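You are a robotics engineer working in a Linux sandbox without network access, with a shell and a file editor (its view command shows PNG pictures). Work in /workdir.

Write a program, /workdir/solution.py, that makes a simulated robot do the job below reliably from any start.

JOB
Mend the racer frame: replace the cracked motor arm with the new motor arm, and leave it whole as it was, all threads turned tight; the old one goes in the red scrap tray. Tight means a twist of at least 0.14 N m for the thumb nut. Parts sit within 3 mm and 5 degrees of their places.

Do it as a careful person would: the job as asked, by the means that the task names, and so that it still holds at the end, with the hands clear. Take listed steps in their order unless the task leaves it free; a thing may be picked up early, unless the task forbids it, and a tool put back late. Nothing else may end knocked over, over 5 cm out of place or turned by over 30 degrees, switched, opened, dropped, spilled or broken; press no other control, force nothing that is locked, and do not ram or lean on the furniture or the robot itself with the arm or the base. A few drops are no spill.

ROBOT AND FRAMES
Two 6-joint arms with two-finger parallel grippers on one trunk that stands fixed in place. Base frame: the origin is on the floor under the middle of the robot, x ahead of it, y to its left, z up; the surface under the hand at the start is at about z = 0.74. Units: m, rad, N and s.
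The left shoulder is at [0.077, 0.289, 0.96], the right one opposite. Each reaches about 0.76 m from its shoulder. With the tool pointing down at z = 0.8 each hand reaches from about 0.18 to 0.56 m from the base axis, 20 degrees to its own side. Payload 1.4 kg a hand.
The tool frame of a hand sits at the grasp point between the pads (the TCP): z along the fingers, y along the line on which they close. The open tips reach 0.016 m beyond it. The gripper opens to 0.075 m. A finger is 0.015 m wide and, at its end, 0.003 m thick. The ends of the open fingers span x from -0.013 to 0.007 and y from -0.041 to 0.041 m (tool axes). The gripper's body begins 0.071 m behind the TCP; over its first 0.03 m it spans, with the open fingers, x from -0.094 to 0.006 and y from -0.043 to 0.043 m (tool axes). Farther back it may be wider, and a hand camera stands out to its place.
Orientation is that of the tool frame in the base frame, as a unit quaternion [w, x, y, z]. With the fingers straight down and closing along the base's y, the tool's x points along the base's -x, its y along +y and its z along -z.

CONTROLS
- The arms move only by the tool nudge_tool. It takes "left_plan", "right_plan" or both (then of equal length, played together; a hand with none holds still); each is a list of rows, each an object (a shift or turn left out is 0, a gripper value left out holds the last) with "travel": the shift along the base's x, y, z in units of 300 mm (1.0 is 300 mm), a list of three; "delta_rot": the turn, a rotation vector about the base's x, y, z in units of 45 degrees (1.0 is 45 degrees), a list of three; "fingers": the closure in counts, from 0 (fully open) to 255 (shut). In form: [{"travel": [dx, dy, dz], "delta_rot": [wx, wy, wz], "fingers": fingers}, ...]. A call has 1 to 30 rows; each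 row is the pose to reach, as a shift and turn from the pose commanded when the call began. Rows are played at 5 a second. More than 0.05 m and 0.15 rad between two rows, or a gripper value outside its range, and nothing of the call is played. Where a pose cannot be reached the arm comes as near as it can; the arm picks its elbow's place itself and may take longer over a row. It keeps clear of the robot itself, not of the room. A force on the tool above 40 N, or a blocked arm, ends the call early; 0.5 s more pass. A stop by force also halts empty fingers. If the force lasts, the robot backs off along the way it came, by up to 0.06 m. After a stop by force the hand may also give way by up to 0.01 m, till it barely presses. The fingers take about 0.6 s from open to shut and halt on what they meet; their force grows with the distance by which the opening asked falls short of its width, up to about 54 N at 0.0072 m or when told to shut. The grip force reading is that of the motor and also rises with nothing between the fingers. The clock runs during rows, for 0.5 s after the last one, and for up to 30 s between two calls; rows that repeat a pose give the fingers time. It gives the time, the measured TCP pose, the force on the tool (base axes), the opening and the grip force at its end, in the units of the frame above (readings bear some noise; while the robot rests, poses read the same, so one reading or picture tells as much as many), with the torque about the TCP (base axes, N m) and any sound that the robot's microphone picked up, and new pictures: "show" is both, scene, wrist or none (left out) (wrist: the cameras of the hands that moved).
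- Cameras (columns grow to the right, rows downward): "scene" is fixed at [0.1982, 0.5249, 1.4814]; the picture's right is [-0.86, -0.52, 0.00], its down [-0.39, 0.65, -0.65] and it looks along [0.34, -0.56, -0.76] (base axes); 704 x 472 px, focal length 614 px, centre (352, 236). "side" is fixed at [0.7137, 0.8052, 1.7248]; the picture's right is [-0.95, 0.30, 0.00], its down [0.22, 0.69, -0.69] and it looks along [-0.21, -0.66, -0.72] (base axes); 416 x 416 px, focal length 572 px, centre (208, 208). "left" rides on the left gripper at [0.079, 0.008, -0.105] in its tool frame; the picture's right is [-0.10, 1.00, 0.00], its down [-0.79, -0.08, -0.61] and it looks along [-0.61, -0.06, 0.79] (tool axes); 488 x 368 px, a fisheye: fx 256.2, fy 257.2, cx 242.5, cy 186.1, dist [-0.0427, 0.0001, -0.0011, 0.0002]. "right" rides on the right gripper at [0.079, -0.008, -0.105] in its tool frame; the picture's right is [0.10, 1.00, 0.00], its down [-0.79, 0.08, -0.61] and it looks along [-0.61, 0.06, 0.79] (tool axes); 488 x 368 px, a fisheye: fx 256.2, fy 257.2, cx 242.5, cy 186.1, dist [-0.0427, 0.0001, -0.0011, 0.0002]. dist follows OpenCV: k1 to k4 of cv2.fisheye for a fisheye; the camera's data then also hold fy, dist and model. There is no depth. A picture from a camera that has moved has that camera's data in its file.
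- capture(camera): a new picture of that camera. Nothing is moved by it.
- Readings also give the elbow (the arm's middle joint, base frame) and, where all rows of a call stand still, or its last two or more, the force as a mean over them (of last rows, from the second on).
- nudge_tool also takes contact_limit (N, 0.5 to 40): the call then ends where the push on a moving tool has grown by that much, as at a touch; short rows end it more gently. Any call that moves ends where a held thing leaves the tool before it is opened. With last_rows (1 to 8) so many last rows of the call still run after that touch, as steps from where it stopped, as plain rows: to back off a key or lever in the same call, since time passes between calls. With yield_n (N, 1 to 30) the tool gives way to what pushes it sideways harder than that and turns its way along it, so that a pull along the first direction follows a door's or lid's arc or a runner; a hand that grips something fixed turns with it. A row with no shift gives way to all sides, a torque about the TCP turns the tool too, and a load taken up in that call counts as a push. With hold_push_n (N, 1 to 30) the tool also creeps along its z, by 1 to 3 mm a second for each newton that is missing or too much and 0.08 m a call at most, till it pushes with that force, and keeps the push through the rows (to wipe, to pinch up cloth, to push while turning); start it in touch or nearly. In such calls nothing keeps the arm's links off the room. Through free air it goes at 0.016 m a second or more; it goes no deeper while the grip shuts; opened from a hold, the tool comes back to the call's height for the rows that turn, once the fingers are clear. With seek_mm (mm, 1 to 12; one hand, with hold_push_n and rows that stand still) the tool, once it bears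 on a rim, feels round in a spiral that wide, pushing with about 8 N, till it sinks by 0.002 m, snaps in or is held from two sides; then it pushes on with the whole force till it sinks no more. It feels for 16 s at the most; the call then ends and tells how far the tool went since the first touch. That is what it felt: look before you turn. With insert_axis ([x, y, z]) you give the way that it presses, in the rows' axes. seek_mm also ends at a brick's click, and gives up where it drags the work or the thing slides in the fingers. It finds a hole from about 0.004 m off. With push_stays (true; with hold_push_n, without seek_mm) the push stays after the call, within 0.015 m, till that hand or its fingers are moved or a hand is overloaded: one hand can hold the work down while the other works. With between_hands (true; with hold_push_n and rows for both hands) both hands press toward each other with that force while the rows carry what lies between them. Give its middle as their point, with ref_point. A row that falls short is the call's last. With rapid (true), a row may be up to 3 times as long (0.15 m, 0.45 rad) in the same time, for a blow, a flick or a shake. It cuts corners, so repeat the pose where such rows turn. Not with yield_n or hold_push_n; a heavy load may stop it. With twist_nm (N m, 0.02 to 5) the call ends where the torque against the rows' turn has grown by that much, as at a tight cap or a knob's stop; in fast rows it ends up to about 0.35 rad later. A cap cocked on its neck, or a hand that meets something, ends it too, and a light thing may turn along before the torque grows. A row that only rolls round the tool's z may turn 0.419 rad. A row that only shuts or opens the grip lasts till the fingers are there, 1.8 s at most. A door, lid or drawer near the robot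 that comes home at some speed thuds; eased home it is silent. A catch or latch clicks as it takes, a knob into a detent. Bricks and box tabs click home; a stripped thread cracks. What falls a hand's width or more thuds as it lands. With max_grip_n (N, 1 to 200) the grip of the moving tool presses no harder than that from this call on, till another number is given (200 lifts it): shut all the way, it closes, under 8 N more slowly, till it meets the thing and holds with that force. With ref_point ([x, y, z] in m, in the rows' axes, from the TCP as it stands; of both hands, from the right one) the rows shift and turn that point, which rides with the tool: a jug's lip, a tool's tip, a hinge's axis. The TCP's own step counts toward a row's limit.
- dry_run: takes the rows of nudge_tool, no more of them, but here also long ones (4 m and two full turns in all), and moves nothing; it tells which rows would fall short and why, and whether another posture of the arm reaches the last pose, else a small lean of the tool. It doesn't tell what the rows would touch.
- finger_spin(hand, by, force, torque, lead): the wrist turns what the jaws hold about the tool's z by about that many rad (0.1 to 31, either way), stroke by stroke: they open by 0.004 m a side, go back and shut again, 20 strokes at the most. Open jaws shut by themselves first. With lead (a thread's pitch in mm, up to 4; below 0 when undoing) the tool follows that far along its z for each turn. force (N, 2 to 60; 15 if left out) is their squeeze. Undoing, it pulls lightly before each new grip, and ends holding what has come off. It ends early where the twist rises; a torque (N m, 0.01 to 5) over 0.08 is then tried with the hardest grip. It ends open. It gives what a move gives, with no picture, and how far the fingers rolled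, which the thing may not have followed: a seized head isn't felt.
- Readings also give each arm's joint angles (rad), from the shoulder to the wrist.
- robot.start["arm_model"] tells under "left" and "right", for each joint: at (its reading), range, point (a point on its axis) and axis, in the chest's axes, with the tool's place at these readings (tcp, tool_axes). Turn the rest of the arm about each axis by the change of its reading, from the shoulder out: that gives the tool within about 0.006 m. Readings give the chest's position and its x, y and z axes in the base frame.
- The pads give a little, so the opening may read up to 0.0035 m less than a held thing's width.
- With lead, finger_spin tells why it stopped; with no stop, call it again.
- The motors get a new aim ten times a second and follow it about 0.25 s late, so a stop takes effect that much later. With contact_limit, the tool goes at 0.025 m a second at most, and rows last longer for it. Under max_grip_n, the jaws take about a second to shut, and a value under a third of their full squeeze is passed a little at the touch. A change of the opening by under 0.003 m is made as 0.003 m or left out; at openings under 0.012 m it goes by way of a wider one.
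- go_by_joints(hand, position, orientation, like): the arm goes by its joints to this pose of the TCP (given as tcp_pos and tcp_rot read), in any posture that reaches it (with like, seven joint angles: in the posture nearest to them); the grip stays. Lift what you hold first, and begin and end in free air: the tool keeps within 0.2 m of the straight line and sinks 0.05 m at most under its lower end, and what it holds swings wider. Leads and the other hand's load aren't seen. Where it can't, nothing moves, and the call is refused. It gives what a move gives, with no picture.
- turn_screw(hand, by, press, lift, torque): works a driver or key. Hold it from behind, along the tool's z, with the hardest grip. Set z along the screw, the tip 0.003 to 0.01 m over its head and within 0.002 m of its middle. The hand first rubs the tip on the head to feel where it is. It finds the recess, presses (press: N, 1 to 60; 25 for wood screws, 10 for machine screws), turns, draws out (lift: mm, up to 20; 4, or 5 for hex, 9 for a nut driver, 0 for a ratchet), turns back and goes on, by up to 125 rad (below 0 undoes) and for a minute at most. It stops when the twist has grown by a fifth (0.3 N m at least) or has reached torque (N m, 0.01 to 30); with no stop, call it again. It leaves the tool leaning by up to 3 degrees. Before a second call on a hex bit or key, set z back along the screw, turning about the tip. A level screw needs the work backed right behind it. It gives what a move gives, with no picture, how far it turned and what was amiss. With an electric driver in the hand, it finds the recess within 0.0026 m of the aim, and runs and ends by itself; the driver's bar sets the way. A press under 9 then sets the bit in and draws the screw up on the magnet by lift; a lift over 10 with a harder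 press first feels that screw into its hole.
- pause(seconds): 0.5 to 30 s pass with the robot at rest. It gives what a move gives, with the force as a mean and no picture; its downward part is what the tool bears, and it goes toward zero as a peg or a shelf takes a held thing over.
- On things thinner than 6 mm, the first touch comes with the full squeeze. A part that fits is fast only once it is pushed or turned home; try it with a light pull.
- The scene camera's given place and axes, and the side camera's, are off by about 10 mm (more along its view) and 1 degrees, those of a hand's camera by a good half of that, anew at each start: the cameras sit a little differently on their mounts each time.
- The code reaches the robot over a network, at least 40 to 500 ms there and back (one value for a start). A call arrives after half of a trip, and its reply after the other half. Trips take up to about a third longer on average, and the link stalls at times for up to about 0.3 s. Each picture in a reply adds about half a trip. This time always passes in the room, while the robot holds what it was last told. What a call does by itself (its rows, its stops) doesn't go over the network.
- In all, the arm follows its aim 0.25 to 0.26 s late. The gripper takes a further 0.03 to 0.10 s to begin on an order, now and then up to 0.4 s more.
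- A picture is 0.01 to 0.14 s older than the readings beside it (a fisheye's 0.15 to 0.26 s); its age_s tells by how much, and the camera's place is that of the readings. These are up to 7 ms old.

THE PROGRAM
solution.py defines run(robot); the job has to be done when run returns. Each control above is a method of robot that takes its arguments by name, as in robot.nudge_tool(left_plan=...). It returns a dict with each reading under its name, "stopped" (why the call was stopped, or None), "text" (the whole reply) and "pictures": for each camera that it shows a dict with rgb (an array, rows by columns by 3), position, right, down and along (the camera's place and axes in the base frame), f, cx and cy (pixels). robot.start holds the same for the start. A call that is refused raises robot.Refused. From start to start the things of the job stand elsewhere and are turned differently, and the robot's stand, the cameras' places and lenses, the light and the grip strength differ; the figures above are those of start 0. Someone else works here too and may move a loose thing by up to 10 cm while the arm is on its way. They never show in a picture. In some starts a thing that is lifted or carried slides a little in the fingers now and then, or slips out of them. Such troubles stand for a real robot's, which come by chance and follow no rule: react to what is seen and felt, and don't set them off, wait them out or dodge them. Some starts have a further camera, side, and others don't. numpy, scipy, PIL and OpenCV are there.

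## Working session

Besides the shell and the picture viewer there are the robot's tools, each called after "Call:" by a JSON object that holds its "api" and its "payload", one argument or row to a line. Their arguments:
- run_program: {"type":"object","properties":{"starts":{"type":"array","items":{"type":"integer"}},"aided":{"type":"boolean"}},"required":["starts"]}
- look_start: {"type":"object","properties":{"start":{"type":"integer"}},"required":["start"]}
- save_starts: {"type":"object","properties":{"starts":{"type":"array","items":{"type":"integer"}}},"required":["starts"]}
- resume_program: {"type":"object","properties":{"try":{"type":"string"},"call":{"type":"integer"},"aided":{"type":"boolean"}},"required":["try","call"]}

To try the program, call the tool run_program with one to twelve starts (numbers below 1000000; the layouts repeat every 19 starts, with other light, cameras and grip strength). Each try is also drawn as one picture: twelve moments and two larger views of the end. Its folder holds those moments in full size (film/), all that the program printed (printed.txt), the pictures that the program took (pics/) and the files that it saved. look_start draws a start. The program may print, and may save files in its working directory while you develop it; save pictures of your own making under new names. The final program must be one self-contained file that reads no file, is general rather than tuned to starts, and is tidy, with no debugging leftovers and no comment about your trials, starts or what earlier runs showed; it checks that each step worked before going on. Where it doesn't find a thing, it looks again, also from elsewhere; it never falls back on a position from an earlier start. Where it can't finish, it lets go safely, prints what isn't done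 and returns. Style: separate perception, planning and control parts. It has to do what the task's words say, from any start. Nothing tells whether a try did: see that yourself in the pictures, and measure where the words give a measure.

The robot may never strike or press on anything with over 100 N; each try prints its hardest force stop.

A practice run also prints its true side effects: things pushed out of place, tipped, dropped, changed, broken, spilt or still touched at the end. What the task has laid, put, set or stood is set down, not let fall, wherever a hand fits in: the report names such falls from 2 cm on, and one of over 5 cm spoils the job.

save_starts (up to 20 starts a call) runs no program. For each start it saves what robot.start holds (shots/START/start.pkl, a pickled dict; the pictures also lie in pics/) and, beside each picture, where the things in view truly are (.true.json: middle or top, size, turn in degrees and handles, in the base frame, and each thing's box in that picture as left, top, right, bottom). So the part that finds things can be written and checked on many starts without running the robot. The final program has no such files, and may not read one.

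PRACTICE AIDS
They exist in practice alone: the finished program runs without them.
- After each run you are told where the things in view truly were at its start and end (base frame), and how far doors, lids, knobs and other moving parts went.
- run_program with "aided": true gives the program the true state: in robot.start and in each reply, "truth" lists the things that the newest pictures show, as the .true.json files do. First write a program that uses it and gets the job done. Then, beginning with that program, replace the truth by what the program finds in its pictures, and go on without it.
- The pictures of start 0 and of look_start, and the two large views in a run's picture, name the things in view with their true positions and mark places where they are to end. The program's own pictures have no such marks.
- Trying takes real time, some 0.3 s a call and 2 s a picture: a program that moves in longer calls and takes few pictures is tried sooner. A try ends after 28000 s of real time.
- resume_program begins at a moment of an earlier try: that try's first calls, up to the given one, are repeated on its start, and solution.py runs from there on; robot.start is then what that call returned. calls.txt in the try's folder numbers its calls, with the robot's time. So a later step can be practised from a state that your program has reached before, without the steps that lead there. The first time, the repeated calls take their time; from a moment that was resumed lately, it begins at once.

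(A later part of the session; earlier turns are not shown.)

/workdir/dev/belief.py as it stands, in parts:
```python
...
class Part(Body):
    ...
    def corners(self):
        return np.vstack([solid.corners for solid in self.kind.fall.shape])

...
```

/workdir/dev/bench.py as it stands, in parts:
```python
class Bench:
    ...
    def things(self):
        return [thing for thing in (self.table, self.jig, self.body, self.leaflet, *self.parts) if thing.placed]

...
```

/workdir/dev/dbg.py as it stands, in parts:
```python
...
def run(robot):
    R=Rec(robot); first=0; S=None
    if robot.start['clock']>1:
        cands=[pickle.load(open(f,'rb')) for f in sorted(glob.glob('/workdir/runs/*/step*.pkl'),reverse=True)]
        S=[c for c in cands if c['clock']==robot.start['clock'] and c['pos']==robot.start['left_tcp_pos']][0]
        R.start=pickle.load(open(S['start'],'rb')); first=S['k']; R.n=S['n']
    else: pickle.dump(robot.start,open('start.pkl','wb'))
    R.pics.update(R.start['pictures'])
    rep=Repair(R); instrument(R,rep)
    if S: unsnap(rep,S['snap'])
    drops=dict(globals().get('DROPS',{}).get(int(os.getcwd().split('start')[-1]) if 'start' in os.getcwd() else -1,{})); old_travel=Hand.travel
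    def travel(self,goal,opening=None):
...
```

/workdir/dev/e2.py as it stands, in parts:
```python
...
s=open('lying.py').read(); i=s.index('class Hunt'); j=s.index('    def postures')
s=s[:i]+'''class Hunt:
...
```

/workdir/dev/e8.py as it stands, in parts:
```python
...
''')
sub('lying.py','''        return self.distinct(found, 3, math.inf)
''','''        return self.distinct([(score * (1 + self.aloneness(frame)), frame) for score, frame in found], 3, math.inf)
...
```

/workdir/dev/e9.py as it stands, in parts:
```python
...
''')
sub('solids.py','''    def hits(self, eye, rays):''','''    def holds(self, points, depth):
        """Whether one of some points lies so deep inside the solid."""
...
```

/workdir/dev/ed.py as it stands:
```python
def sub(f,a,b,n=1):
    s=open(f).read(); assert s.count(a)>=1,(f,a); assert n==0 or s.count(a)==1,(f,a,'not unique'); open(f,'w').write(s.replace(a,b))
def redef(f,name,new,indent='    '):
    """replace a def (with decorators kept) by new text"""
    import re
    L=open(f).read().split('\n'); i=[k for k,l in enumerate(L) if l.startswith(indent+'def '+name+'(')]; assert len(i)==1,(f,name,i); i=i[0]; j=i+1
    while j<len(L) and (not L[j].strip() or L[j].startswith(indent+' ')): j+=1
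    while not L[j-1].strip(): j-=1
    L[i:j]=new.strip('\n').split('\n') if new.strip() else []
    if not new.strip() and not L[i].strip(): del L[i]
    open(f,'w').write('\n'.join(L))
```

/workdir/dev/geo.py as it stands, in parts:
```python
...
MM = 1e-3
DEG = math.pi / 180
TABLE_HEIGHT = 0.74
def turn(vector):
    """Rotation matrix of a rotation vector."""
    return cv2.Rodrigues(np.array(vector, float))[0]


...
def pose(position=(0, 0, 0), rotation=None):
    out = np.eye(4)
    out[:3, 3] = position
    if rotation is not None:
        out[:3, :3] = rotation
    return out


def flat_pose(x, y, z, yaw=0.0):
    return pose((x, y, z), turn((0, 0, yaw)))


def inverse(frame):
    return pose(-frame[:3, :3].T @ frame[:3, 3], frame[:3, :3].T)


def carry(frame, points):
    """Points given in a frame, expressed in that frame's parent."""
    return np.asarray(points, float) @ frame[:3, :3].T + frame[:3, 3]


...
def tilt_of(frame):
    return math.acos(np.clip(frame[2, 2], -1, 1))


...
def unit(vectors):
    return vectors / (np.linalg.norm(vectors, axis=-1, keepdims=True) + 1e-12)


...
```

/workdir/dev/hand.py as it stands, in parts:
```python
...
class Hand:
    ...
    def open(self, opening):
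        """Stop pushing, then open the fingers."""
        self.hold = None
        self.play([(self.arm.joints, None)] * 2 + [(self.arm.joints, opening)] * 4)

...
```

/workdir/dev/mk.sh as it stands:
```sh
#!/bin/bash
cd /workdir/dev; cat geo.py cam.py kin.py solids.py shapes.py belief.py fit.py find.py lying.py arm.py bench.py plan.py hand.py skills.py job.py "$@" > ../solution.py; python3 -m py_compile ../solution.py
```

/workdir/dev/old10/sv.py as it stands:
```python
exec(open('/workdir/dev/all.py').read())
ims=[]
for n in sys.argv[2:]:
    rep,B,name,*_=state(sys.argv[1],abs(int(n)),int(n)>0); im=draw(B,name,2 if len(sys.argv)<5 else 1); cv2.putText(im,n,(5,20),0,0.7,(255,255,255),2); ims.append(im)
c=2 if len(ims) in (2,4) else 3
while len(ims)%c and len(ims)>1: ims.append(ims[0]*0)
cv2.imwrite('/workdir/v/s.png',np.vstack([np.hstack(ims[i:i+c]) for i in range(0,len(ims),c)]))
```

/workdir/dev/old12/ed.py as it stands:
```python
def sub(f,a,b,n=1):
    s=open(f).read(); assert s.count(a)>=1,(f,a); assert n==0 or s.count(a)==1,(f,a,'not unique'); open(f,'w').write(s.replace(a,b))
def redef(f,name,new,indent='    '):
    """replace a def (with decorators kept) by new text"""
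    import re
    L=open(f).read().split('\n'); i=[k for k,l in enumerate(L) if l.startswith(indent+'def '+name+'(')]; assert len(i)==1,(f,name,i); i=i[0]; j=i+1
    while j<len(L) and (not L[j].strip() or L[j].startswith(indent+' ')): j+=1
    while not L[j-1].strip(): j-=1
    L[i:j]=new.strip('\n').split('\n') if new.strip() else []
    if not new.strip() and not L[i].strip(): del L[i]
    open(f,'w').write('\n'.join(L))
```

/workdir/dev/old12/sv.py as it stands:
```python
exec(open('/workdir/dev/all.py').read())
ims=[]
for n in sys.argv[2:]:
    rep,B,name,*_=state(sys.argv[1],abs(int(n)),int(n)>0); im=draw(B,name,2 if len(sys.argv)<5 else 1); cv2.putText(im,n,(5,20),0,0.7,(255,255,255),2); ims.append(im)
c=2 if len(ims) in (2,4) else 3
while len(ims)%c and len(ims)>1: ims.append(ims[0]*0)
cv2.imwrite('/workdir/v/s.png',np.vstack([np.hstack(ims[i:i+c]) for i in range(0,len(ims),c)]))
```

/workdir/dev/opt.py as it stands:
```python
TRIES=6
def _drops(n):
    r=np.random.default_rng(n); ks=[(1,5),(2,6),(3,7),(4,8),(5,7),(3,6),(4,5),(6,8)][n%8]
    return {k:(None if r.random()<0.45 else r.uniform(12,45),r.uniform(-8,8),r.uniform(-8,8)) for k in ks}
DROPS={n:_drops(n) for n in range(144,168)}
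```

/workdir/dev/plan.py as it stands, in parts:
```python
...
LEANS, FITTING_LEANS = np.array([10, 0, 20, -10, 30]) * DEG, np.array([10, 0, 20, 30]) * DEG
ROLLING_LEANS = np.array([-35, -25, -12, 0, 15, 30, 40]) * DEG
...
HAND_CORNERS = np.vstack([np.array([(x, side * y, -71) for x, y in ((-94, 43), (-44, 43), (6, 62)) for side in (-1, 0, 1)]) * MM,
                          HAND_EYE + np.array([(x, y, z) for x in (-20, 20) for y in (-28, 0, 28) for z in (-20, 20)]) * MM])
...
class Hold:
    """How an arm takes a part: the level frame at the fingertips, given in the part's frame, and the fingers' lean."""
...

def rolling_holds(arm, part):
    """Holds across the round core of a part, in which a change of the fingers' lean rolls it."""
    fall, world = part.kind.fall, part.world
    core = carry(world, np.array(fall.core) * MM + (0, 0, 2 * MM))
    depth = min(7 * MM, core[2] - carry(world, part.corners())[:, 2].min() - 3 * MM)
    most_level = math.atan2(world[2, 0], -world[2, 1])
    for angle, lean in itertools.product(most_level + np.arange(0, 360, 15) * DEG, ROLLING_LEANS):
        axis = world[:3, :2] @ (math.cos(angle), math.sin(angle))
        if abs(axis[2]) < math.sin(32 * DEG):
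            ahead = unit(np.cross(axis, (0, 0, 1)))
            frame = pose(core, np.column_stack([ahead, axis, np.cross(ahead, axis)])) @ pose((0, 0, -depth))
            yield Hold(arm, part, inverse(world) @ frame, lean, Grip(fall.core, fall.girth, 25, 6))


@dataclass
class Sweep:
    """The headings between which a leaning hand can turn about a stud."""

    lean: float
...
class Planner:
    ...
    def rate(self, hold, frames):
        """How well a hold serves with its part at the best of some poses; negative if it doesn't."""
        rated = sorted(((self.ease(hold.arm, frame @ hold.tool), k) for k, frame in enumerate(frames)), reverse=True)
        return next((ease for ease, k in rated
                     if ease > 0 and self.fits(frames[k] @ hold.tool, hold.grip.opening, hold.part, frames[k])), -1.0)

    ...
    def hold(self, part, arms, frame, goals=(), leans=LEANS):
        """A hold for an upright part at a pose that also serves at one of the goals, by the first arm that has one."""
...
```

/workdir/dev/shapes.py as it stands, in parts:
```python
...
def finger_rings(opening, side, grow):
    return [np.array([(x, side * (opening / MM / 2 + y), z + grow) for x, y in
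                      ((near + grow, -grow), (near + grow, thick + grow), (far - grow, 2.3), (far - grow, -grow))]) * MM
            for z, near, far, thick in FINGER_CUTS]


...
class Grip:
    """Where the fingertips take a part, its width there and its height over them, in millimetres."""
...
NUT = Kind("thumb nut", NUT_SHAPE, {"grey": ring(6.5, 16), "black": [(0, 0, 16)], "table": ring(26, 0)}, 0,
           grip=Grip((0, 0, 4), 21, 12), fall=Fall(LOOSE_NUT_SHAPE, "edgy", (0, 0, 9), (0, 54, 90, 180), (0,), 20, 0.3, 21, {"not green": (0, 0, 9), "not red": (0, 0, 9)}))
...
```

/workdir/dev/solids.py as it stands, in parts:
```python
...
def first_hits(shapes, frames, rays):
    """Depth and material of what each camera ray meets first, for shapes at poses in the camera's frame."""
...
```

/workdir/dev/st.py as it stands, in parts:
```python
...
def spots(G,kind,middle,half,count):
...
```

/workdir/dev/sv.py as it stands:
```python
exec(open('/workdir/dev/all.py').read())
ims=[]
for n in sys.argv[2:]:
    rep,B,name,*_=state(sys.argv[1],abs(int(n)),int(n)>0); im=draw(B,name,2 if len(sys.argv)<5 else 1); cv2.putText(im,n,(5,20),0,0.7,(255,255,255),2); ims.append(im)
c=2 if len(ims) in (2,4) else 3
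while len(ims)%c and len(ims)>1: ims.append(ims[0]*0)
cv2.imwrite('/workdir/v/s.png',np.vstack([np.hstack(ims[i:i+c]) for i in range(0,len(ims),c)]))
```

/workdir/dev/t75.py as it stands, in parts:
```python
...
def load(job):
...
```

View /workdir/v/s.png

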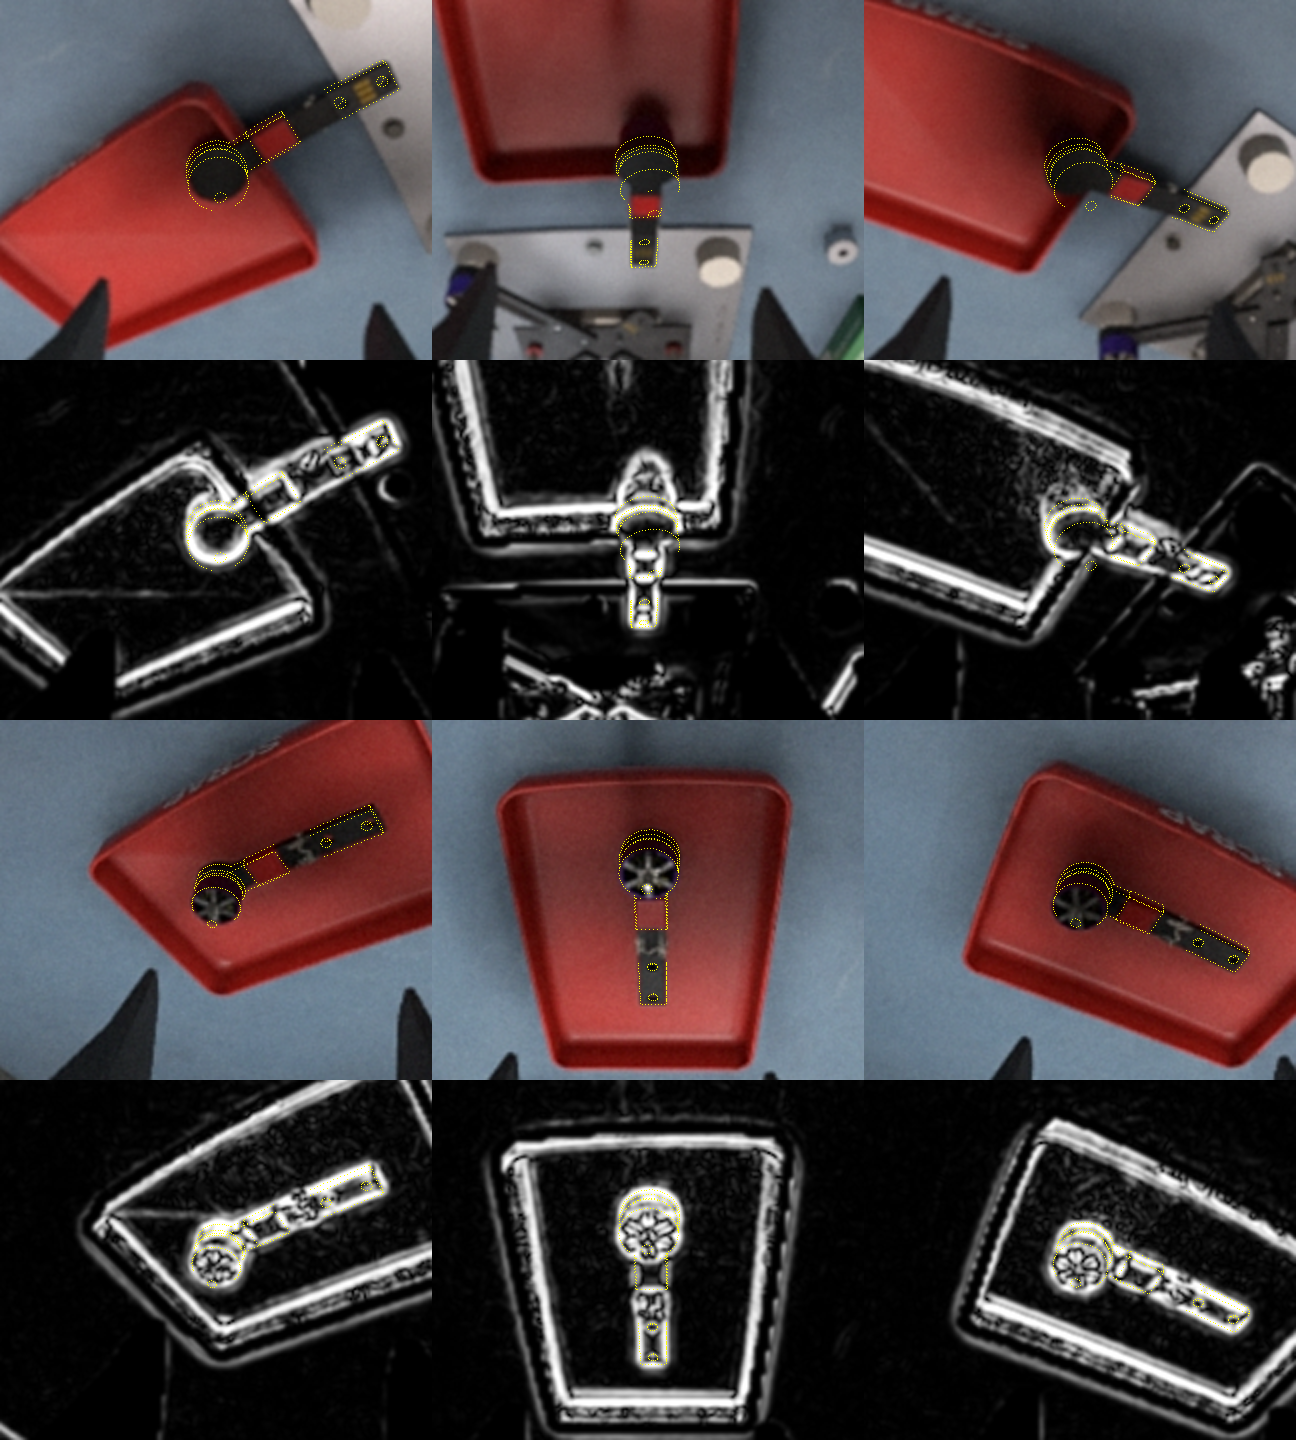

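```bash
cd /workdir/dev; export OMP_NUM_THREADS=1 OPENBLAS_NUM_THREADS=1; cat t72.py t22.py; grep -n "DROPPED\|SETBACK\|adopt\|hold \|STEP" /workdir/runs/026_start160/dbg.txt | cut -c1-220 | tail -40
```

```text
exec(open('/workdir/dev/all.py').read())
rep,B,name,*_=state('024_start138',146,True)
S=pickle.load(open('/workdir/runs/024_start138/snaps/0149.pkl','rb'))[0]; unsnap(rep,S)
part=B.spare; part.placed=True; print(fp(part.world), np.degrees(np.arcsin(part.world[2,0])))
P=rep.handler.planner; B.leaflet.placed=False; B.find_leaflet(); P.room=B.room(B.fixed_cameras,part); t0=time.time(); h=P.any_hold(part); print(time.time()-t0,h.arm.side,yaw_of(part.world@h.frame)/DEG,h.lean/DEG,tilt_of(part.world@h.frame)/DEG,tilt_of(h.lies()[0])/DEG); print(fp(P.parking(h,None)))
def why(tool,opening):
    rings = np.array([finger_rings(opening, side, 0) for side in (-1, 1)])
    fingers = np.vstack([(rings[:, :-1] + share * np.diff(rings, axis=1)).reshape(-1, 3) for share in (0, 0.25, 0.5, 0.75)])
    points = carry(tool, np.vstack([fingers, HAND_CORNERS])); out=[]
    for thing in B.things:
        if thing is not B.table:
            local = carry(inverse(thing.world), points)
            for k,solid in enumerate(thing.shape):
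                d=(local @ solid.planes[:, :3].T + solid.planes[:, 3]).max(1)
                if d.min()<-1*MM: out.append((names(B).get(thing,'leaf/box'),k,round(d.min()/MM,1),'F' if d.argmin()<len(fingers) else 'H'))
    return out
for arm in B.arms.values():
    for h in [h for h in rolling_holds(arm,part) if h.lies()]:
        t=part.world@h.tool; print(arm.side,round(yaw_of(part.world@h.frame)/DEG),round(h.lean/DEG),'%.2f'%P.ease(arm,t),round(tilt_of(h.lies()[0])/DEG),why(t,h.grip.opening))
exec(open('/workdir/dev/all.py').read())
for n in range(19):
    st,b,a,tr=shot(n); t0=time.time(); rep=Repair(Fake(st)); rep.survey(); B=rep.bench; P=rep.handler.planner; t1=time.time(); L=B.arms['left']
    s='%d jig %s new %s/%s'%(n,fp(B.jig.world)[[0,1]].round(),fp(B.spare.world)[[0,1,3]].round().astype(int) if B.spare.placed else None,a['yaw'])
    sh=lambda r: r and (r.arm.side[0],round(r.heading/DEG),round(r.lean/DEG))
    def room(p): P.room=B.room(B.views,p)
    T=lambda f:True
    for nut,seat in zip(B.nuts,NUT_SEATS):
        w=P.sweep(L,B.body.world@seat); room(nut); f=P.parking(Hold.upright(L,nut,0,w.lean),T); nut.put(f,spread(0,0)); s+=' n%s'%fp(f)[[0,1,3]].round().astype(int)
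        room(nut); s+='%s'%(sh(P.hold(nut,[L],f,leans=[w.lean]))[1:],)
    h=P.hold(B.plate,B.arms.values(),B.plate.world); s+=' plate %s'%(sh(h),)
    room(B.plate); f=P.parking(h,T); B.plate.put(f,spread(0,0)); s+=' %s'%fp(f)[[0,1,3]].round().astype(int)
    places = [flat_pose(0, 0, TRAY_FLOOR, yaw * DEG) @ flat_pose(-70 * MM, 0, 0) for yaw in (0, 180, 15, -15, 195, 165)]
    if B.tray.placed: s+=' crk %s'%(sh(P.hold(rep.cracked,[B.arms['right']],rep.cracked.world,[B.tray.world@p for p in places])),)
    rep.cracked.placed=False; goals=[B.body.world@rep.seat]; room(B.spare)
    h=P.hold(B.spare,B.arms.values(),B.spare.world,goals,FITTING_LEANS); s+=' new %s'%(sh(h),)
    if not h:
        h=P.hold(B.spare,B.arms.values(),B.spare.world); s+=' via %s'%(sh(h),)
        f=P.parking(h,lambda fr:P.hold(B.spare,B.arms.values(),fr,goals,FITTING_LEANS)); s+=' %s %s'%(None if f is None else fp(f)[[0,1,3]].round().astype(int),f is not None and sh(P.hold(B.spare,B.arms.values(),f,goals,FITTING_LEANS)))
    ok=B.find_roughly(B.box,B.fixed_cameras,0.6)>0.6; s+=' box %s %s'%(ok,ok and (fp(B.box.world)-fp(B.jig.world))[[0,1,3]].round().astype(int))
    if n==3:
        im=B.views['scene'].rgb[:,:,::-1].astype(np.uint8).copy()
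        for p in B.views['scene'].project(carry(inverse(B.cameras['scene'].world)@B.leaflet.world,LEAFLET_SHAPE[0].corners)): cv2.circle(im,tuple(int(v) for v in p),4,(0,0,255),-1)
        cv2.imwrite('/workdir/v/s.png',cv2.resize(im,None,fx=.6,fy=.6))
    print(s,'%.1f %.1f'%(t1-t0,time.time()-t1),flush=True)
1:[0] ==== STEP 0 finding the racer and its cracked arm
10:[0] ==== STEP 1 taking a thumb nut off
83:[52] DROPPED [('thumb nut', [0.451, 0.055, 0.754], 163.0, 180), ('thumb nut', [0.582, 0.05, 0.781], -89.0, 0)]
85:[53] DROPPED [('thumb nut', [0.451, 0.055, 0.754], 163.0, 180), ('thumb nut', [0.582, 0.05, 0.781], -89.0, 0)]
86:[53] SETBACK the thumb nut slipped out of the fingers
87:[53] ==== STEP 1 taking a thumb nut off
105:    adopt [461.4  58.6  21.2  30.9 175. ]   | thumb true [451  55  14] y163 t180 err [10.5  4.3 -0.8]
108:    any_hold ('left', 22, 40, 107)
115:[68] SETBACK the fingers did not get around the thumb nut
116:[68] ==== STEP 1 taking a thumb nut off
134:    adopt [461.8  58.8  21.   -6.5 177.2]   | thumb true [451  55  14] y163 t180 err [10.6  4.1 -1. ]
137:    any_hold ('left', -14, 30, 113)
143:[80] SETBACK the fingers did not get around the thumb nut
144:[80] ==== STEP 1 taking a thumb nut off
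162:    adopt [461.8  59.5  20.9  25.9 178.2]   | thumb true [451  55  14] y163 t180 err [10.6  4.7 -1.1]
165:    any_hold ('left', -144, -25, 115)
171:[92] SETBACK the fingers did not get around the thumb nut
172:[92] ==== STEP 1 taking a thumb nut off
190:    adopt [460.6  60.5  20.9  20.2 177.8]   | thumb true [451  55  14] y163 t180 err [ 9.6  5.8 -1.1]
193:    any_hold ('left', -60, 15, 128)
199:[104] SETBACK the fingers did not get around the thumb nut
200:[104] ==== STEP 1 taking a thumb nut off
218:    adopt [460.6  60.6  20.4  90.  175.2]   | thumb true [451  55  14] y163 t180 err [10.1  5.2 -1.5]
221:    any_hold ('right', 153, -25, 120)
227:[117] SETBACK the fingers did not get around the thumb nut
```

```bash
cd /workdir/dev; export OMP_NUM_THREADS=1 OPENBLAS_NUM_THREADS=1; sed -n 105,116p /workdir/runs/026_start160/dbg.txt | cut -c1-220; python3 sv.py 026_start160 60 65 66 68; (python3 t22.py > /workdir/v/t22_before.txt &) ; sleep 100
```

```text
    adopt [461.4  58.6  21.2  30.9 175. ]   | thumb true [451  55  14] y163 t180 err [10.5  4.3 -0.8]
    search scene receiver box 0.89 [324.  99.   0.  85.   0.]
    search side receiver box 0.63 [324.  66.   0.  85.   0.]
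    any_hold ('left', 22, 40, 107)
[64] -- rest
[64] -- close_in
[65] ok  tip [465.6  60.1  76.3  19.9] w32.8 F[ 1.8 -2.1 -0.9] racer 968/1126 (crk 53/88 n1 10/10 plate 151/181) n0 32/48 | thumb true [451  55  14] y163 t180 err [ 9.8  4.1 -1.5]
[66] ok  tip [463.7  62.   42.   20.6] w32.8 F[-1.1  0.7  0.3] racer 652/807 (crk 66/91 plate 112/125) n0 47/68 | thumb true [451  55  14] y163 t180 err [ 9.9  3.4 -1. ]
[67] ok  tip [463.9  61.1  46.   19.5] w32.8 F[-0.9  1.1  0.6] racer 669/823 (crk 67/93 plate 113/130) n0 46/68 | thumb true [451  55  14] y163 t180 err [10.3  3.6 -0.9]
[68] ok  tip [465.3  59.9  33.4  16.5] w32.5 F[-6.   1.8 10.5] racer 539/656 (crk 53/69 plate 76/97) n0 48/58 | thumb true [451  55  14] y163 t180 err [10.3  3.8 -0.8]
[68] SETBACK the fingers did not get around the thumb nut
[68] ==== STEP 1 taking a thumb nut off
```

View /workdir/v/s.png

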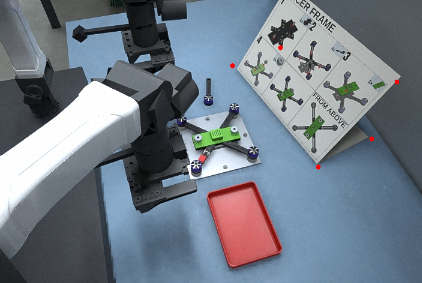

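```bash
cd /workdir/dev; export OMP_NUM_THREADS=1 OPENBLAS_NUM_THREADS=1; sed -i 's#/workdir/v/s.png#/workdir/v/leaf.png#' t22.py; python3 sv.py 026_start160 60 65 66 68; python3 -c "
import cv2; a=cv2.imread('/workdir/v/s.png'); cv2.imwrite('/workdir/v/s.png',cv2.resize(a,None,fx=.7,fy=.7,interpolation=cv2.INTER_AREA))"; cat /workdir/v/t22_before.txt
```

```text
0 jig [538.  50.] new [444 333 -70]/-74.0 n[384  12   0](0, 10) n[384 168   0](0, 35) plate ('l', 0, 30) [360 -72 -30] crk ('r', 180, 20) new None via ('l', 0, 10) [528 324 -90] ('l', 180, 30) box True [-220   28   85] 4.0 5.3
1 jig [479. 147.] new [369 429 -25]/-18.0 n[504 300   0](0, 10) n[324 120   0](0, 10) plate ('l', 0, 10) [384 312   0] crk ('r', 180, 30) new None via ('l', 0, 10) [240  60 -30] ('r', 180, 20) box True [-215   15   85] 4.0 2.1
2 jig [537. 148.] new [ 498  483 -135]/-127.0 n[540 312   0](0, 10) n[468 312   0](0, 30) plate ('l', 0, 20) [324  48   0] crk ('r', 180, 30) new ('l', 180, 10) box True [-219   29   85] 4.1 1.8
3 jig [487. 153.] new [ 543  408 -105]/-107.0 n[444 312   0](0, 10) n[324  84   0](0, 10) plate ('l', 0, 10) [324 312   0] crk ('r', 180, 30) new ('l', 180, 10) box True [-217   21   85] 4.0 1.7
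4 jig [538. 151.] new [597 375 170]/166.0 n[384 132   0](0, 10) n[528 312   0](0, 35) plate ('l', 0, 20) [408 312   0] crk ('r', 180, 30) new ('l', 180, 10) box True [-217   14   85] 4.1 1.8
5 jig [536. 147.] new [372 453  -5]/-8.0 n[528 312   0](0, 10) n[372 108   0](0, 30) plate ('l', 0, 20) [408 312   0] crk ('r', 180, 30) new None via ('l', 0, 10) [300  60 -30] ('r', 180, 30) box True [-218   33   85] 4.0 1.9
6 jig [477.  98.] new [525 312 105]/104.0 n[480 252   0](0, 10) n[408 252   0](0, 10) plate ('l', 0, 10) [300 -24 -30] crk ('r', 180, 20) new ('l', 180, 10) box True [-219   16   85] 4.2 1.8
7 jig [542.  52.] new [495 192  40]/44.0 n[384 -12   0](0, 10) n[444 216   0](0, 35) plate ('l', 0, 30) [360 -72 -30] crk ('r', 180, 20) new None via ('l', 0, 10) [396 168 -90] ('r', 180, 20) box True [-215   20   85] 4.2 2.0
8 jig [538.  52.] new [ 510  339 -150]/-145.0 n[528 216   0](0, 10) n[372 -12   0](0, 35) plate ('l', 0, 30) [408 216   0] crk ('r', 180, 20) new ('l', 180, 30) box True [-220   32   85] 4.2 1.9
9 jig [490. 200.] new [351 402 -20]/-22.0 n[528 360   0](0, 10) n[336 144   0](0, 10) plate ('l', 0, 10) [312  72 -30] crk ('r', 180, 30) new None via ('l', 0, 10) [348 312 -90] ('l', 180, 10) box True [-220   28   85] 4.2 5.8
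10 jig [487.  51.] new [219 213  60]/63.0 n[504 204   0](0, 10) n[432 216   0](0, 25) plate ('l', 0, 10) [516 276   0] crk ('r', 180, 10) new None via ('l', 0, -10) [228 -72  30] ('l', 180, 10) box True [-220   33   85] 4.4 2.1
11 jig [534.  99.] new [ 468  414 -135]/-131.0 n[528 264   0](0, 10) n[372  36   0](0, 35) plate ('l', 0, 20) [408 264   0] crk ('r', 180, 30) new ('l', 180, 10) box True [-219   30   85] 4.3 1.9
12 jig [487. 100.] new [393 333 175]/179.0 n[492 264   0](0, 10) n[336  60   0](0, 15) plate ('l', 0, 10) [372 264   0] crk ('r', 180, 20) new ('l', 180, 10) box True [-217   29   85] 4.3 1.9
13 jig [540. 101.] new [486 528 -65]/-68.0 n[528 264   0](0, 10) n[384  36   0](0, 30) plate ('l', 0, 20) [408 264   0] crk ('r', 180, 30) new ('l', 180, 20) box True [-216   28   85] 4.3 1.9
14 jig [483. 200.] new [477 327 110]/116.0 n[324 144   0](0, 10) n[528 372   0](0, 10) plate ('l', 0, 10) [336 360   0] crk ('r', 180, 30) new ('l', 180, 10) box True [-216   22   80] 4.2 1.8
15 jig [484. 149.] new [468 405 -55]/-53.0 n[444 312   0](0, 10) n[324  84   0](0, 10) plate ('l', 0, 10) [324 312   0] crk ('r', 180, 30) new None via ('l', 0, 10) [252  48 -30] ('r', 180, 20) box True [-217   46   85] 4.2 1.9
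16 jig [484.  45.] new [ 570  321 -115]/-112.0 n[444 204   0](0, 10) n[336  24   0](0, 25) plate ('l', 0, 10) [324 204   0] crk ('r', 180, 10) new ('l', 180, 10) box True [-217   18   85] 4.2 1.9
```

View /workdir/v/s.png

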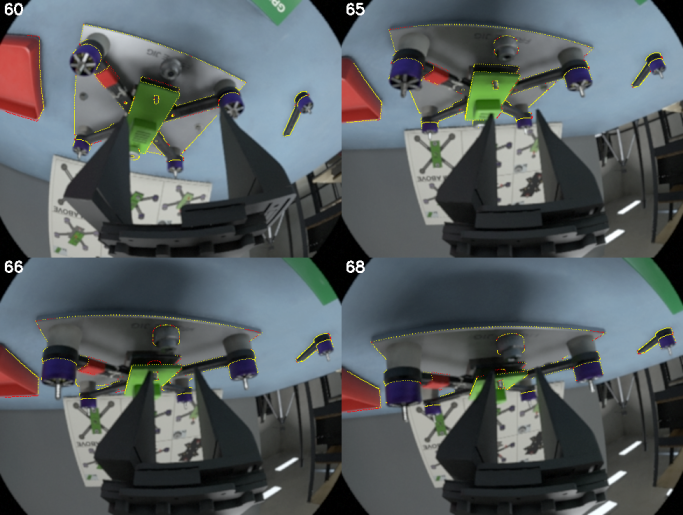

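```bash
cd /workdir/dev; export OMP_NUM_THREADS=1 OPENBLAS_NUM_THREADS=1; python3 - <<'E'
from ed import *
redef('solids.py','holds','')
redef('lying.py','relief','''
def relief(things, spots, moved=None):
    """The height over the table of the topmost thing at each of some spots; some things may be taken as moved to other poses."""
    eye = np.array([*spots.reshape(-1, 2).mean(0), TABLE_HEIGHT + 20])
    rays = unit(np.pad(spots.reshape(-1, 2) - eye[:2], ((0, 0), (0, 1)), constant_values=-20))
    frames = [pose(-eye) @ (moved or {}).get(thing, thing.world) for thing in things]
    depth = first_hits([thing.shape for thing in things], frames, rays)[0]
    return (20 + depth * rays[:, 2]).reshape(spots.shape[:-1])
''','')
redef('plan.py','fits','''
    def fits(self, tool, opening, moved=None):
        """Whether the open hand comes down to a pose clear of all things."""
        rings = np.array([finger_rings(opening, side, 1) for side in (-1, 1)])
        fingers = [(rings[:, :-1] + share * np.diff(rings, axis=1)).reshape(-1, 3) for share in (0, 0.25, 0.5, 0.75)]
        points = carry(tool, np.vstack([*fingers, HAND_CORNERS]))
        heights = np.maximum(points[:, 2] - TABLE_HEIGHT, 0)
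        return (heights[-len(HAND_CORNERS):].min() > 10 * MM
                and (heights > relief(self.bench.things, points[:, :2], moved) - 2 * MM).all())
''')
sub('plan.py','hold.grip.opening, hold.part, frames[k])), -1.0)','hold.grip.opening, {hold.part: frames[k]})), -1.0)')
redef('plan.py','rolling_holds','''
def rolling_holds(arm, part):
    """Holds for a toppled part: across its round core, which a change of the fingers' lean rolls, or upside down by its bar."""
    fall, grip, world = part.kind.fall, part.kind.grip, part.world
    core = carry(world, np.array(fall.core) * MM + (0, 0, 2 * MM))
    depth = min(7 * MM, core[2] - carry(world, part.corners())[:, 2].min() - 3 * MM)
    most_level = math.atan2(world[2, 0], -world[2, 1])
    for angle, lean in itertools.product(most_level + np.arange(0, 360, 15) * DEG, ROLLING_LEANS):
        axis = world[:3, :2] @ (math.cos(angle), math.sin(angle))
        if abs(axis[2]) < math.sin(32 * DEG):
            ahead = unit(np.cross(axis, (0, 0, 1)))
            frame = pose(core, np.column_stack([ahead, axis, np.cross(ahead, axis)])) @ pose((0, 0, -depth))
            yield Hold(arm, part, inverse(world) @ frame, lean, Grip(fall.core, fall.girth, 25, 6))
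    if part.kind is not NUT and tilt_of(world) > 150 * DEG:
        underside = pose((np.array(grip.spot) + (0, 0, grip.height)) * MM, turn((math.pi, 0, 0)))
        for heading, lean in itertools.product((0, math.pi), LEANS):
            yield Hold(arm, part, underside @ flat_pose(0, 0, 0, heading), lean, copy.copy(grip))
''','')
E
grep -n "fits(\|holds(" *.py | grep -v "^t[0-9]\|^x[0-9]"; sed -i 's/P.fits(\(.*\),h.grip.opening,h.part,/XX/' t22.py; cat /workdir/v/t22_before.txt | tail -2; python3 t22.py > /workdir/v/t22_after.txt; diff <(sed 's/ box.*//' /workdir/v/t22_before.txt) <(sed 's/ box.*//' /workdir/v/t22_after.txt); awk '{print $NF}' /workdir/v/t22_after.txt | tr '\n' ' '
```

```text
e4.py:172:def rolling_holds(arm, part):
e4.py:192:    def fits(self, tool, opening, part=None, frame=None):
e4.py:204:sub('plan.py',"""        return next((ease for ease, k in rated if ease > 0 and self.fits(frames[k] @ hold.tool, hold.part)), -1.0)""",
e4.py:206:                     if ease > 0 and self.fits(frames[k] @ hold.tool, hold.grip.opening, hold.part, frames[k])), -1.0)""")
e4.py:238:        holds = [hold for arm in arms for hold in rolling_holds(arm, part)]
e4.py:250:        return next((tool for tool in tools if self.ease(arm, tool, 0) > 0 and self.fits(tool, FULL_OPENING)), None)
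e8.py:25:def rolling_holds(arm, part):
e8.py:49:        holds = [hold for arm in arms for hold in rolling_holds(arm, part) if part.kind.fall.girth and hold.lies()]
e9.py:4:    def fits(self, tool, opening, part=None, frame=None):
e9.py:12:                if any(solid.holds(local, 1 * MM) for solid in thing.shape):
e9.py:16:sub('solids.py','''    def hits(self, eye, rays):''','''    def holds(self, points, depth):
fallback_023.py:1171:    def fits(self, tool, part):
fallback_023.py:1186:        return next((ease for ease, k in rated if ease > 0 and self.fits(frames[k] @ hold.tool, hold.part)), -1.0)
plan.py:67:def rolling_holds(arm, part):
plan.py:115:    def fits(self, tool, opening, moved=None):
plan.py:128:                     if ease > 0 and self.fits(frames[k] @ hold.tool, hold.grip.opening, {hold.part: frames[k]})), -1.0)
plan.py:172:        holds = [hold for arm in arms for hold in rolling_holds(arm, part) if part.kind.fall.girth and hold.lies()]
plan.py:183:        return next((tool for tool in tools if self.ease(arm, tool, 0) > 0 and self.fits(tool, FULL_OPENING)), None)
17 jig [536. 102.] new [525 246 150]/148.0 n[384  60   0](0, 10) n[384 216   0](0, 35) plate ('l', 0, 20) [360 -24 -30] crk ('r', 180, 30) new ('l', 180, 10) box True [-221   27   85] 4.1 1.8
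18 jig [488.  38.] new [ 612  405 -130]/-124.0 n[504 192   0](0, 10) n[432 204   0](0, 30) plate ('l', 0, 20) [324 -72 -60] crk ('r', 180, 10) new ('l', 180, 20) box True [-215   28   85] 4.2 1.9
5.7 2.1 1.9 1.9 1.9 2.0 1.9 2.2 2.0 5.8 2.2 1.9 1.9 1.9 2.0 2.0 2.1 1.9 2.0 
```

```bash
cd /workdir/dev; cp opt.py opt_drops.py; echo "TRIES=7; STOP=5" > opt.py; ./mk.sh dv.py dbg.py opt.py; ls /workdir/runs/026_start159/step* /workdir/runs/026_start160/step* | head -14
```

```text
/workdir/runs/026_start159/step0057.pkl
/workdir/runs/026_start159/step0132.pkl
/workdir/runs/026_start159/step0156.pkl
/workdir/runs/026_start159/step0175.pkl
/workdir/runs/026_start159/step0210.pkl
/workdir/runs/026_start159/step0245.pkl
/workdir/runs/026_start159/step0280.pkl
/workdir/runs/026_start159/step0315.pkl
/workdir/runs/026_start160/step0053.pkl
/workdir/runs/026_start160/step0068.pkl
/workdir/runs/026_start160/step0080.pkl
/workdir/runs/026_start160/step0092.pkl
/workdir/runs/026_start160/step0104.pkl
```

Call:
{"api": "resume_program", "payload": {
  "try": "026_start159",
  "call": 175,
  "aided": true
}}

```text
start 159: the program crashed; ended at 649 s after 0 calls; force stops 0; side effects: none; picture: runs/027_start159/film.png
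truly, at the start (base frame, m): motor arm middle [0.579, 0.001, 0.78], turned -45.0 degrees; motor arm middle [0.579, 0.099, 0.78], turned 45.0 degrees; motor arm middle [0.481, 0.099, 0.78], turned 135.0 degrees; motor arm middle [0.538, 0.241, 0.757], turned 44.0 degrees; clamp plate middle [0.53, 0.05, 0.779], turned -90.0 degrees; thumb nut middle [0.478, 0.05, 0.781], turned -90.0 degrees; thumb nut middle [0.582, 0.05, 0.781], turned -90.0 degrees; cracked motor arm middle [0.481, 0.001, 0.78], turned -135.0 degrees; red scrap tray top [0.52, -0.2, 0.744], turned -90.0 degrees; receiver box middle [0.315, 0.07, 0.755], turned -96.0 degrees; scrap tray middle [0.52, -0.2, 0.754], turned -90.0 degrees; racer body middle [0.53, 0.05, 0.763], turned -90.0 degrees
truly, at the end (base frame, m): motor arm middle [0.58, 0.002, 0.78], turned -43.0 degrees; motor arm middle [0.579, 0.099, 0.78], turned 45.0 degrees; motor arm middle [0.481, 0.099, 0.78], turned 136.0 degrees; motor arm middle [0.538, 0.241, 0.757], turned 44.0 degrees; clamp plate middle [0.422, 0.274, 0.75], turned -90.0 degrees; thumb nut middle [0.37, -0.041, 0.748], turned -90.0 degrees; thumb nut middle [0.44, 0.201, 0.748], turned -83.0 degrees; cracked motor arm middle [0.497, -0.083, 0.75], turned -94.0 degrees; red scrap tray top [0.52, -0.2, 0.744], turned -90.0 degrees; scrap tray middle [0.52, -0.2, 0.754], turned -90.0 degrees; racer body middle [0.53, 0.05, 0.763], turned -89.0 degrees; receiver box middle [0.315, 0.07, 0.755], turned -96.0 degrees; leaflet middle [0.846, 0.155, 0.873], turned -86.0 degrees
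Traceback (most recent call last):
  File "solution.py", line 2402, in run
    S=[c for c in cands if c['clock']==robot.start['clock'] and c['pos']==robot.start['left_tcp_pos']][0]
      ~~~~~~~~~~~~~~~~~~~~~~~~~~~~~~~~~~~~~~~~~~~~~~~~~~~~~~~~~~~~~~~~~~~~~~~~~~~~~~~~~~~~~~~~~~~~~~~~^^^
IndexError: list index out of range
```

Call:
{"api": "resume_program", "payload": {
  "try": "026_start160",
  "call": 53,
  "aided": true
}}

```text
start 160: the program crashed; ended at 221 s after 0 calls; force stops 0; side effects: none; picture: runs/028_start160/film.png
truly, at the start (base frame, m): motor arm middle [0.579, 0.001, 0.78], turned -45.0 degrees; motor arm middle [0.579, 0.099, 0.78], turned 45.0 degrees; motor arm middle [0.481, 0.099, 0.78], turned 135.0 degrees; motor arm middle [0.437, 0.292, 0.757], turned -145.0 degrees; clamp plate middle [0.53, 0.05, 0.779], turned -90.0 degrees; thumb nut middle [0.478, 0.05, 0.781], turned -90.0 degrees; thumb nut middle [0.582, 0.05, 0.781], turned -90.0 degrees; cracked motor arm middle [0.481, 0.001, 0.78], turned -135.0 degrees; red scrap tray top [0.52, -0.2, 0.744], turned -90.0 degrees; receiver box middle [0.315, 0.07, 0.755], turned -96.0 degrees; scrap tray middle [0.52, -0.2, 0.754], turned -90.0 degrees; racer body middle [0.53, 0.05, 0.763], turned -90.0 degrees
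truly, at the end (base frame, m): motor arm middle [0.579, 0.001, 0.78], turned -45.0 degrees; motor arm middle [0.578, 0.1, 0.78], turned 47.0 degrees; motor arm middle [0.48, 0.098, 0.78], turned 136.0 degrees; motor arm middle [0.437, 0.292, 0.757], turned -145.0 degrees; clamp plate middle [0.53, 0.05, 0.779], turned -89.0 degrees; thumb nut middle [0.451, 0.055, 0.754], turned 163.0 degrees; thumb nut middle [0.582, 0.05, 0.781], turned -89.0 degrees; cracked motor arm middle [0.481, 0.0, 0.78], turned -134.0 degrees; red scrap tray top [0.52, -0.2, 0.744], turned -90.0 degrees; racer body middle [0.53, 0.05, 0.763], turned -89.0 degrees; receiver box middle [0.315, 0.07, 0.755], turned -96.0 degrees; scrap tray middle [0.52, -0.2, 0.754], turned -90.0 degrees; leaflet middle [0.835, 0.101, 0.873], turned -89.0 degrees
Traceback (most recent call last):
  File "solution.py", line 2402, in run
    S=[c for c in cands if c['clock']==robot.start['clock'] and c['pos']==robot.start['left_tcp_pos']][0]
      ~~~~~~~~~~~~~~~~~~~~~~~~~~~~~~~~~~~~~~~~~~~~~~~~~~~~~~~~~~~~~~~~~~~~~~~~~~~~~~~~~~~~~~~~~~~~~~~~^^^
IndexError: list index out of range
```

```bash
cd /workdir/dev; python3 - <<'E'
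import pickle
for f in ('026_start159/step0175','026_start160/step0053'):
    S=pickle.load(open('/workdir/runs/'+f+'.pkl','rb')); print(S['clock'],S['pos'],S['n'])
E
sed -n 173,177p /workdir/runs/026_start159/calls.txt | cut -c1-150; sed -n 52,55p /workdir/runs/026_start160/calls.txt | cut -c1-150; ls /workdir/runs/027_start159
```

```text
648.7 [0.243, 0.3672, 0.9123] 175
220.9 [0.4736, 0.0517, 0.8471] 53
173 640.7 s nudge_tool
174 644.0 s nudge_tool
175 648.7 s nudge_tool
176 651.0 s nudge_tool
177 656.5 s nudge_tool
52 219.7 s capture
53 220.9 s nudge_tool
54 223.1 s nudge_tool
55 229.8 s nudge_tool
calls.txt
dbg.txt
film
film.png
pics
printed.txt
solution.py
```

```bash
cd /workdir/dev; python3 - <<'E'
from ed import *
sub('dbg.py',"""glob.glob('/workdir/runs/*/step*.pkl')""","""glob.glob('/workdir/runs/*_start%s/step*.pkl'%os.getcwd().split('start')[-1])""")
sub('dbg.py',"""        S=[c for c in cands if c['clock']==robot.start['clock'] and c['pos']==robot.start['left_tcp_pos']][0]
""","""        S=min(cands,key=lambda c:abs(c['clock']-robot.start['clock'])); print('resume',S['n'],S['clock'],robot.start['clock'],S['pos'],robot.start['left_tcp_pos'])
""")
E
./mk.sh dv.py dbg.py opt.py
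```

```text
(no output)
```

Call:
{"api": "resume_program", "payload": {
  "try": "026_start159",
  "call": 175,
  "aided": true
}}

```text
start 159: the program ran to its end; ended at 1425 s after 165 calls; force stops 0; side effects: none; picture: runs/029_start159/film.png
truly, at the start (base frame, m): motor arm middle [0.579, 0.001, 0.78], turned -45.0 degrees; motor arm middle [0.579, 0.099, 0.78], turned 45.0 degrees; motor arm middle [0.481, 0.099, 0.78], turned 135.0 degrees; motor arm middle [0.538, 0.241, 0.757], turned 44.0 degrees; clamp plate middle [0.53, 0.05, 0.779], turned -90.0 degrees; thumb nut middle [0.478, 0.05, 0.781], turned -90.0 degrees; thumb nut middle [0.582, 0.05, 0.781], turned -90.0 degrees; cracked motor arm middle [0.481, 0.001, 0.78], turned -135.0 degrees; red scrap tray top [0.52, -0.2, 0.744], turned -90.0 degrees; receiver box middle [0.315, 0.07, 0.755], turned -96.0 degrees; scrap tray middle [0.52, -0.2, 0.754], turned -90.0 degrees; racer body middle [0.53, 0.05, 0.763], turned -90.0 degrees
truly, at the end (base frame, m): motor arm middle [0.58, 0.002, 0.78], turned -43.0 degrees; motor arm middle [0.579, 0.099, 0.78], turned 45.0 degrees; motor arm middle [0.481, 0.099, 0.78], turned 136.0 degrees; motor arm middle [0.538, 0.241, 0.757], turned 44.0 degrees; clamp plate middle [0.422, 0.274, 0.75], turned -90.0 degrees; thumb nut middle [0.37, -0.041, 0.748], turned -90.0 degrees; thumb nut middle [0.44, 0.201, 0.748], turned -83.0 degrees; cracked motor arm middle [0.526, -0.199, 0.761], turned -91.0 degrees; red scrap tray top [0.526, -0.201, 0.744], turned -91.0 degrees; scrap tray middle [0.526, -0.201, 0.754], turned -91.0 degrees; racer body middle [0.53, 0.05, 0.763], turned -89.0 degrees; receiver box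 middle [0.315, 0.07, 0.755], turned -96.0 degrees
resume 175 648.7 648.7 [0.243, 0.3672, 0.9123] [0.2431, 0.3673, 0.9124]
[209] step 4: the fingers did not get around the cracked motor arm
[293] step 4: the fingers did not get around the cracked motor arm
```

Call:
{"api": "resume_program", "payload": {
  "try": "026_start160",
  "call": 53,
  "aided": true
}}

```text
start 160: the program ran to its end; ended at 370 s after 51 calls; force stops 0; side effects: ar nut1 is still touched; picture: runs/030_start160/film.png
truly, at the start (base frame, m): motor arm middle [0.579, 0.001, 0.78], turned -45.0 degrees; motor arm middle [0.579, 0.099, 0.78], turned 45.0 degrees; motor arm middle [0.481, 0.099, 0.78], turned 135.0 degrees; motor arm middle [0.437, 0.292, 0.757], turned -145.0 degrees; clamp plate middle [0.53, 0.05, 0.779], turned -90.0 degrees; thumb nut middle [0.478, 0.05, 0.781], turned -90.0 degrees; thumb nut middle [0.582, 0.05, 0.781], turned -90.0 degrees; cracked motor arm middle [0.481, 0.001, 0.78], turned -135.0 degrees; red scrap tray top [0.52, -0.2, 0.744], turned -90.0 degrees; receiver box middle [0.315, 0.07, 0.755], turned -96.0 degrees; scrap tray middle [0.52, -0.2, 0.754], turned -90.0 degrees; racer body middle [0.53, 0.05, 0.763], turned -90.0 degrees
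truly, at the end (base frame, m): motor arm middle [0.579, 0.001, 0.78], turned -45.0 degrees; motor arm middle [0.578, 0.1, 0.78], turned 47.0 degrees; motor arm middle [0.48, 0.098, 0.78], turned 136.0 degrees; motor arm middle [0.437, 0.292, 0.757], turned -145.0 degrees; clamp plate middle [0.53, 0.05, 0.779], turned -89.0 degrees; thumb nut middle [0.301, -0.089, 0.762], turned 166.0 degrees; thumb nut middle [0.582, 0.05, 0.781], turned -89.0 degrees; cracked motor arm middle [0.481, 0.0, 0.78], turned -134.0 degrees; red scrap tray top [0.52, -0.2, 0.744], turned -90.0 degrees; receiver box middle [0.313, 0.07, 0.755], turned -96.0 degrees; scrap tray middle [0.52, -0.2, 0.754], turned -90.0 degrees; racer body middle [0.53, 0.05, 0.763], turned -89.0 degrees
resume 53 220.9 220.9 [0.4736, 0.0517, 0.8471] [0.4735, 0.0517, 0.8471]
[74] step 1: the thumb nut does not come down
[79] step 1: the thumb nut does not come down
[84] step 1: the thumb nut does not come down
[89] step 1: the thumb nut does not come down
[94] step 1: the thumb nut does not come down
[99] step 1: the thumb nut does not come down
[104] step 1: the thumb nut does not come down
NOT DONE taking a thumb nut off
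```

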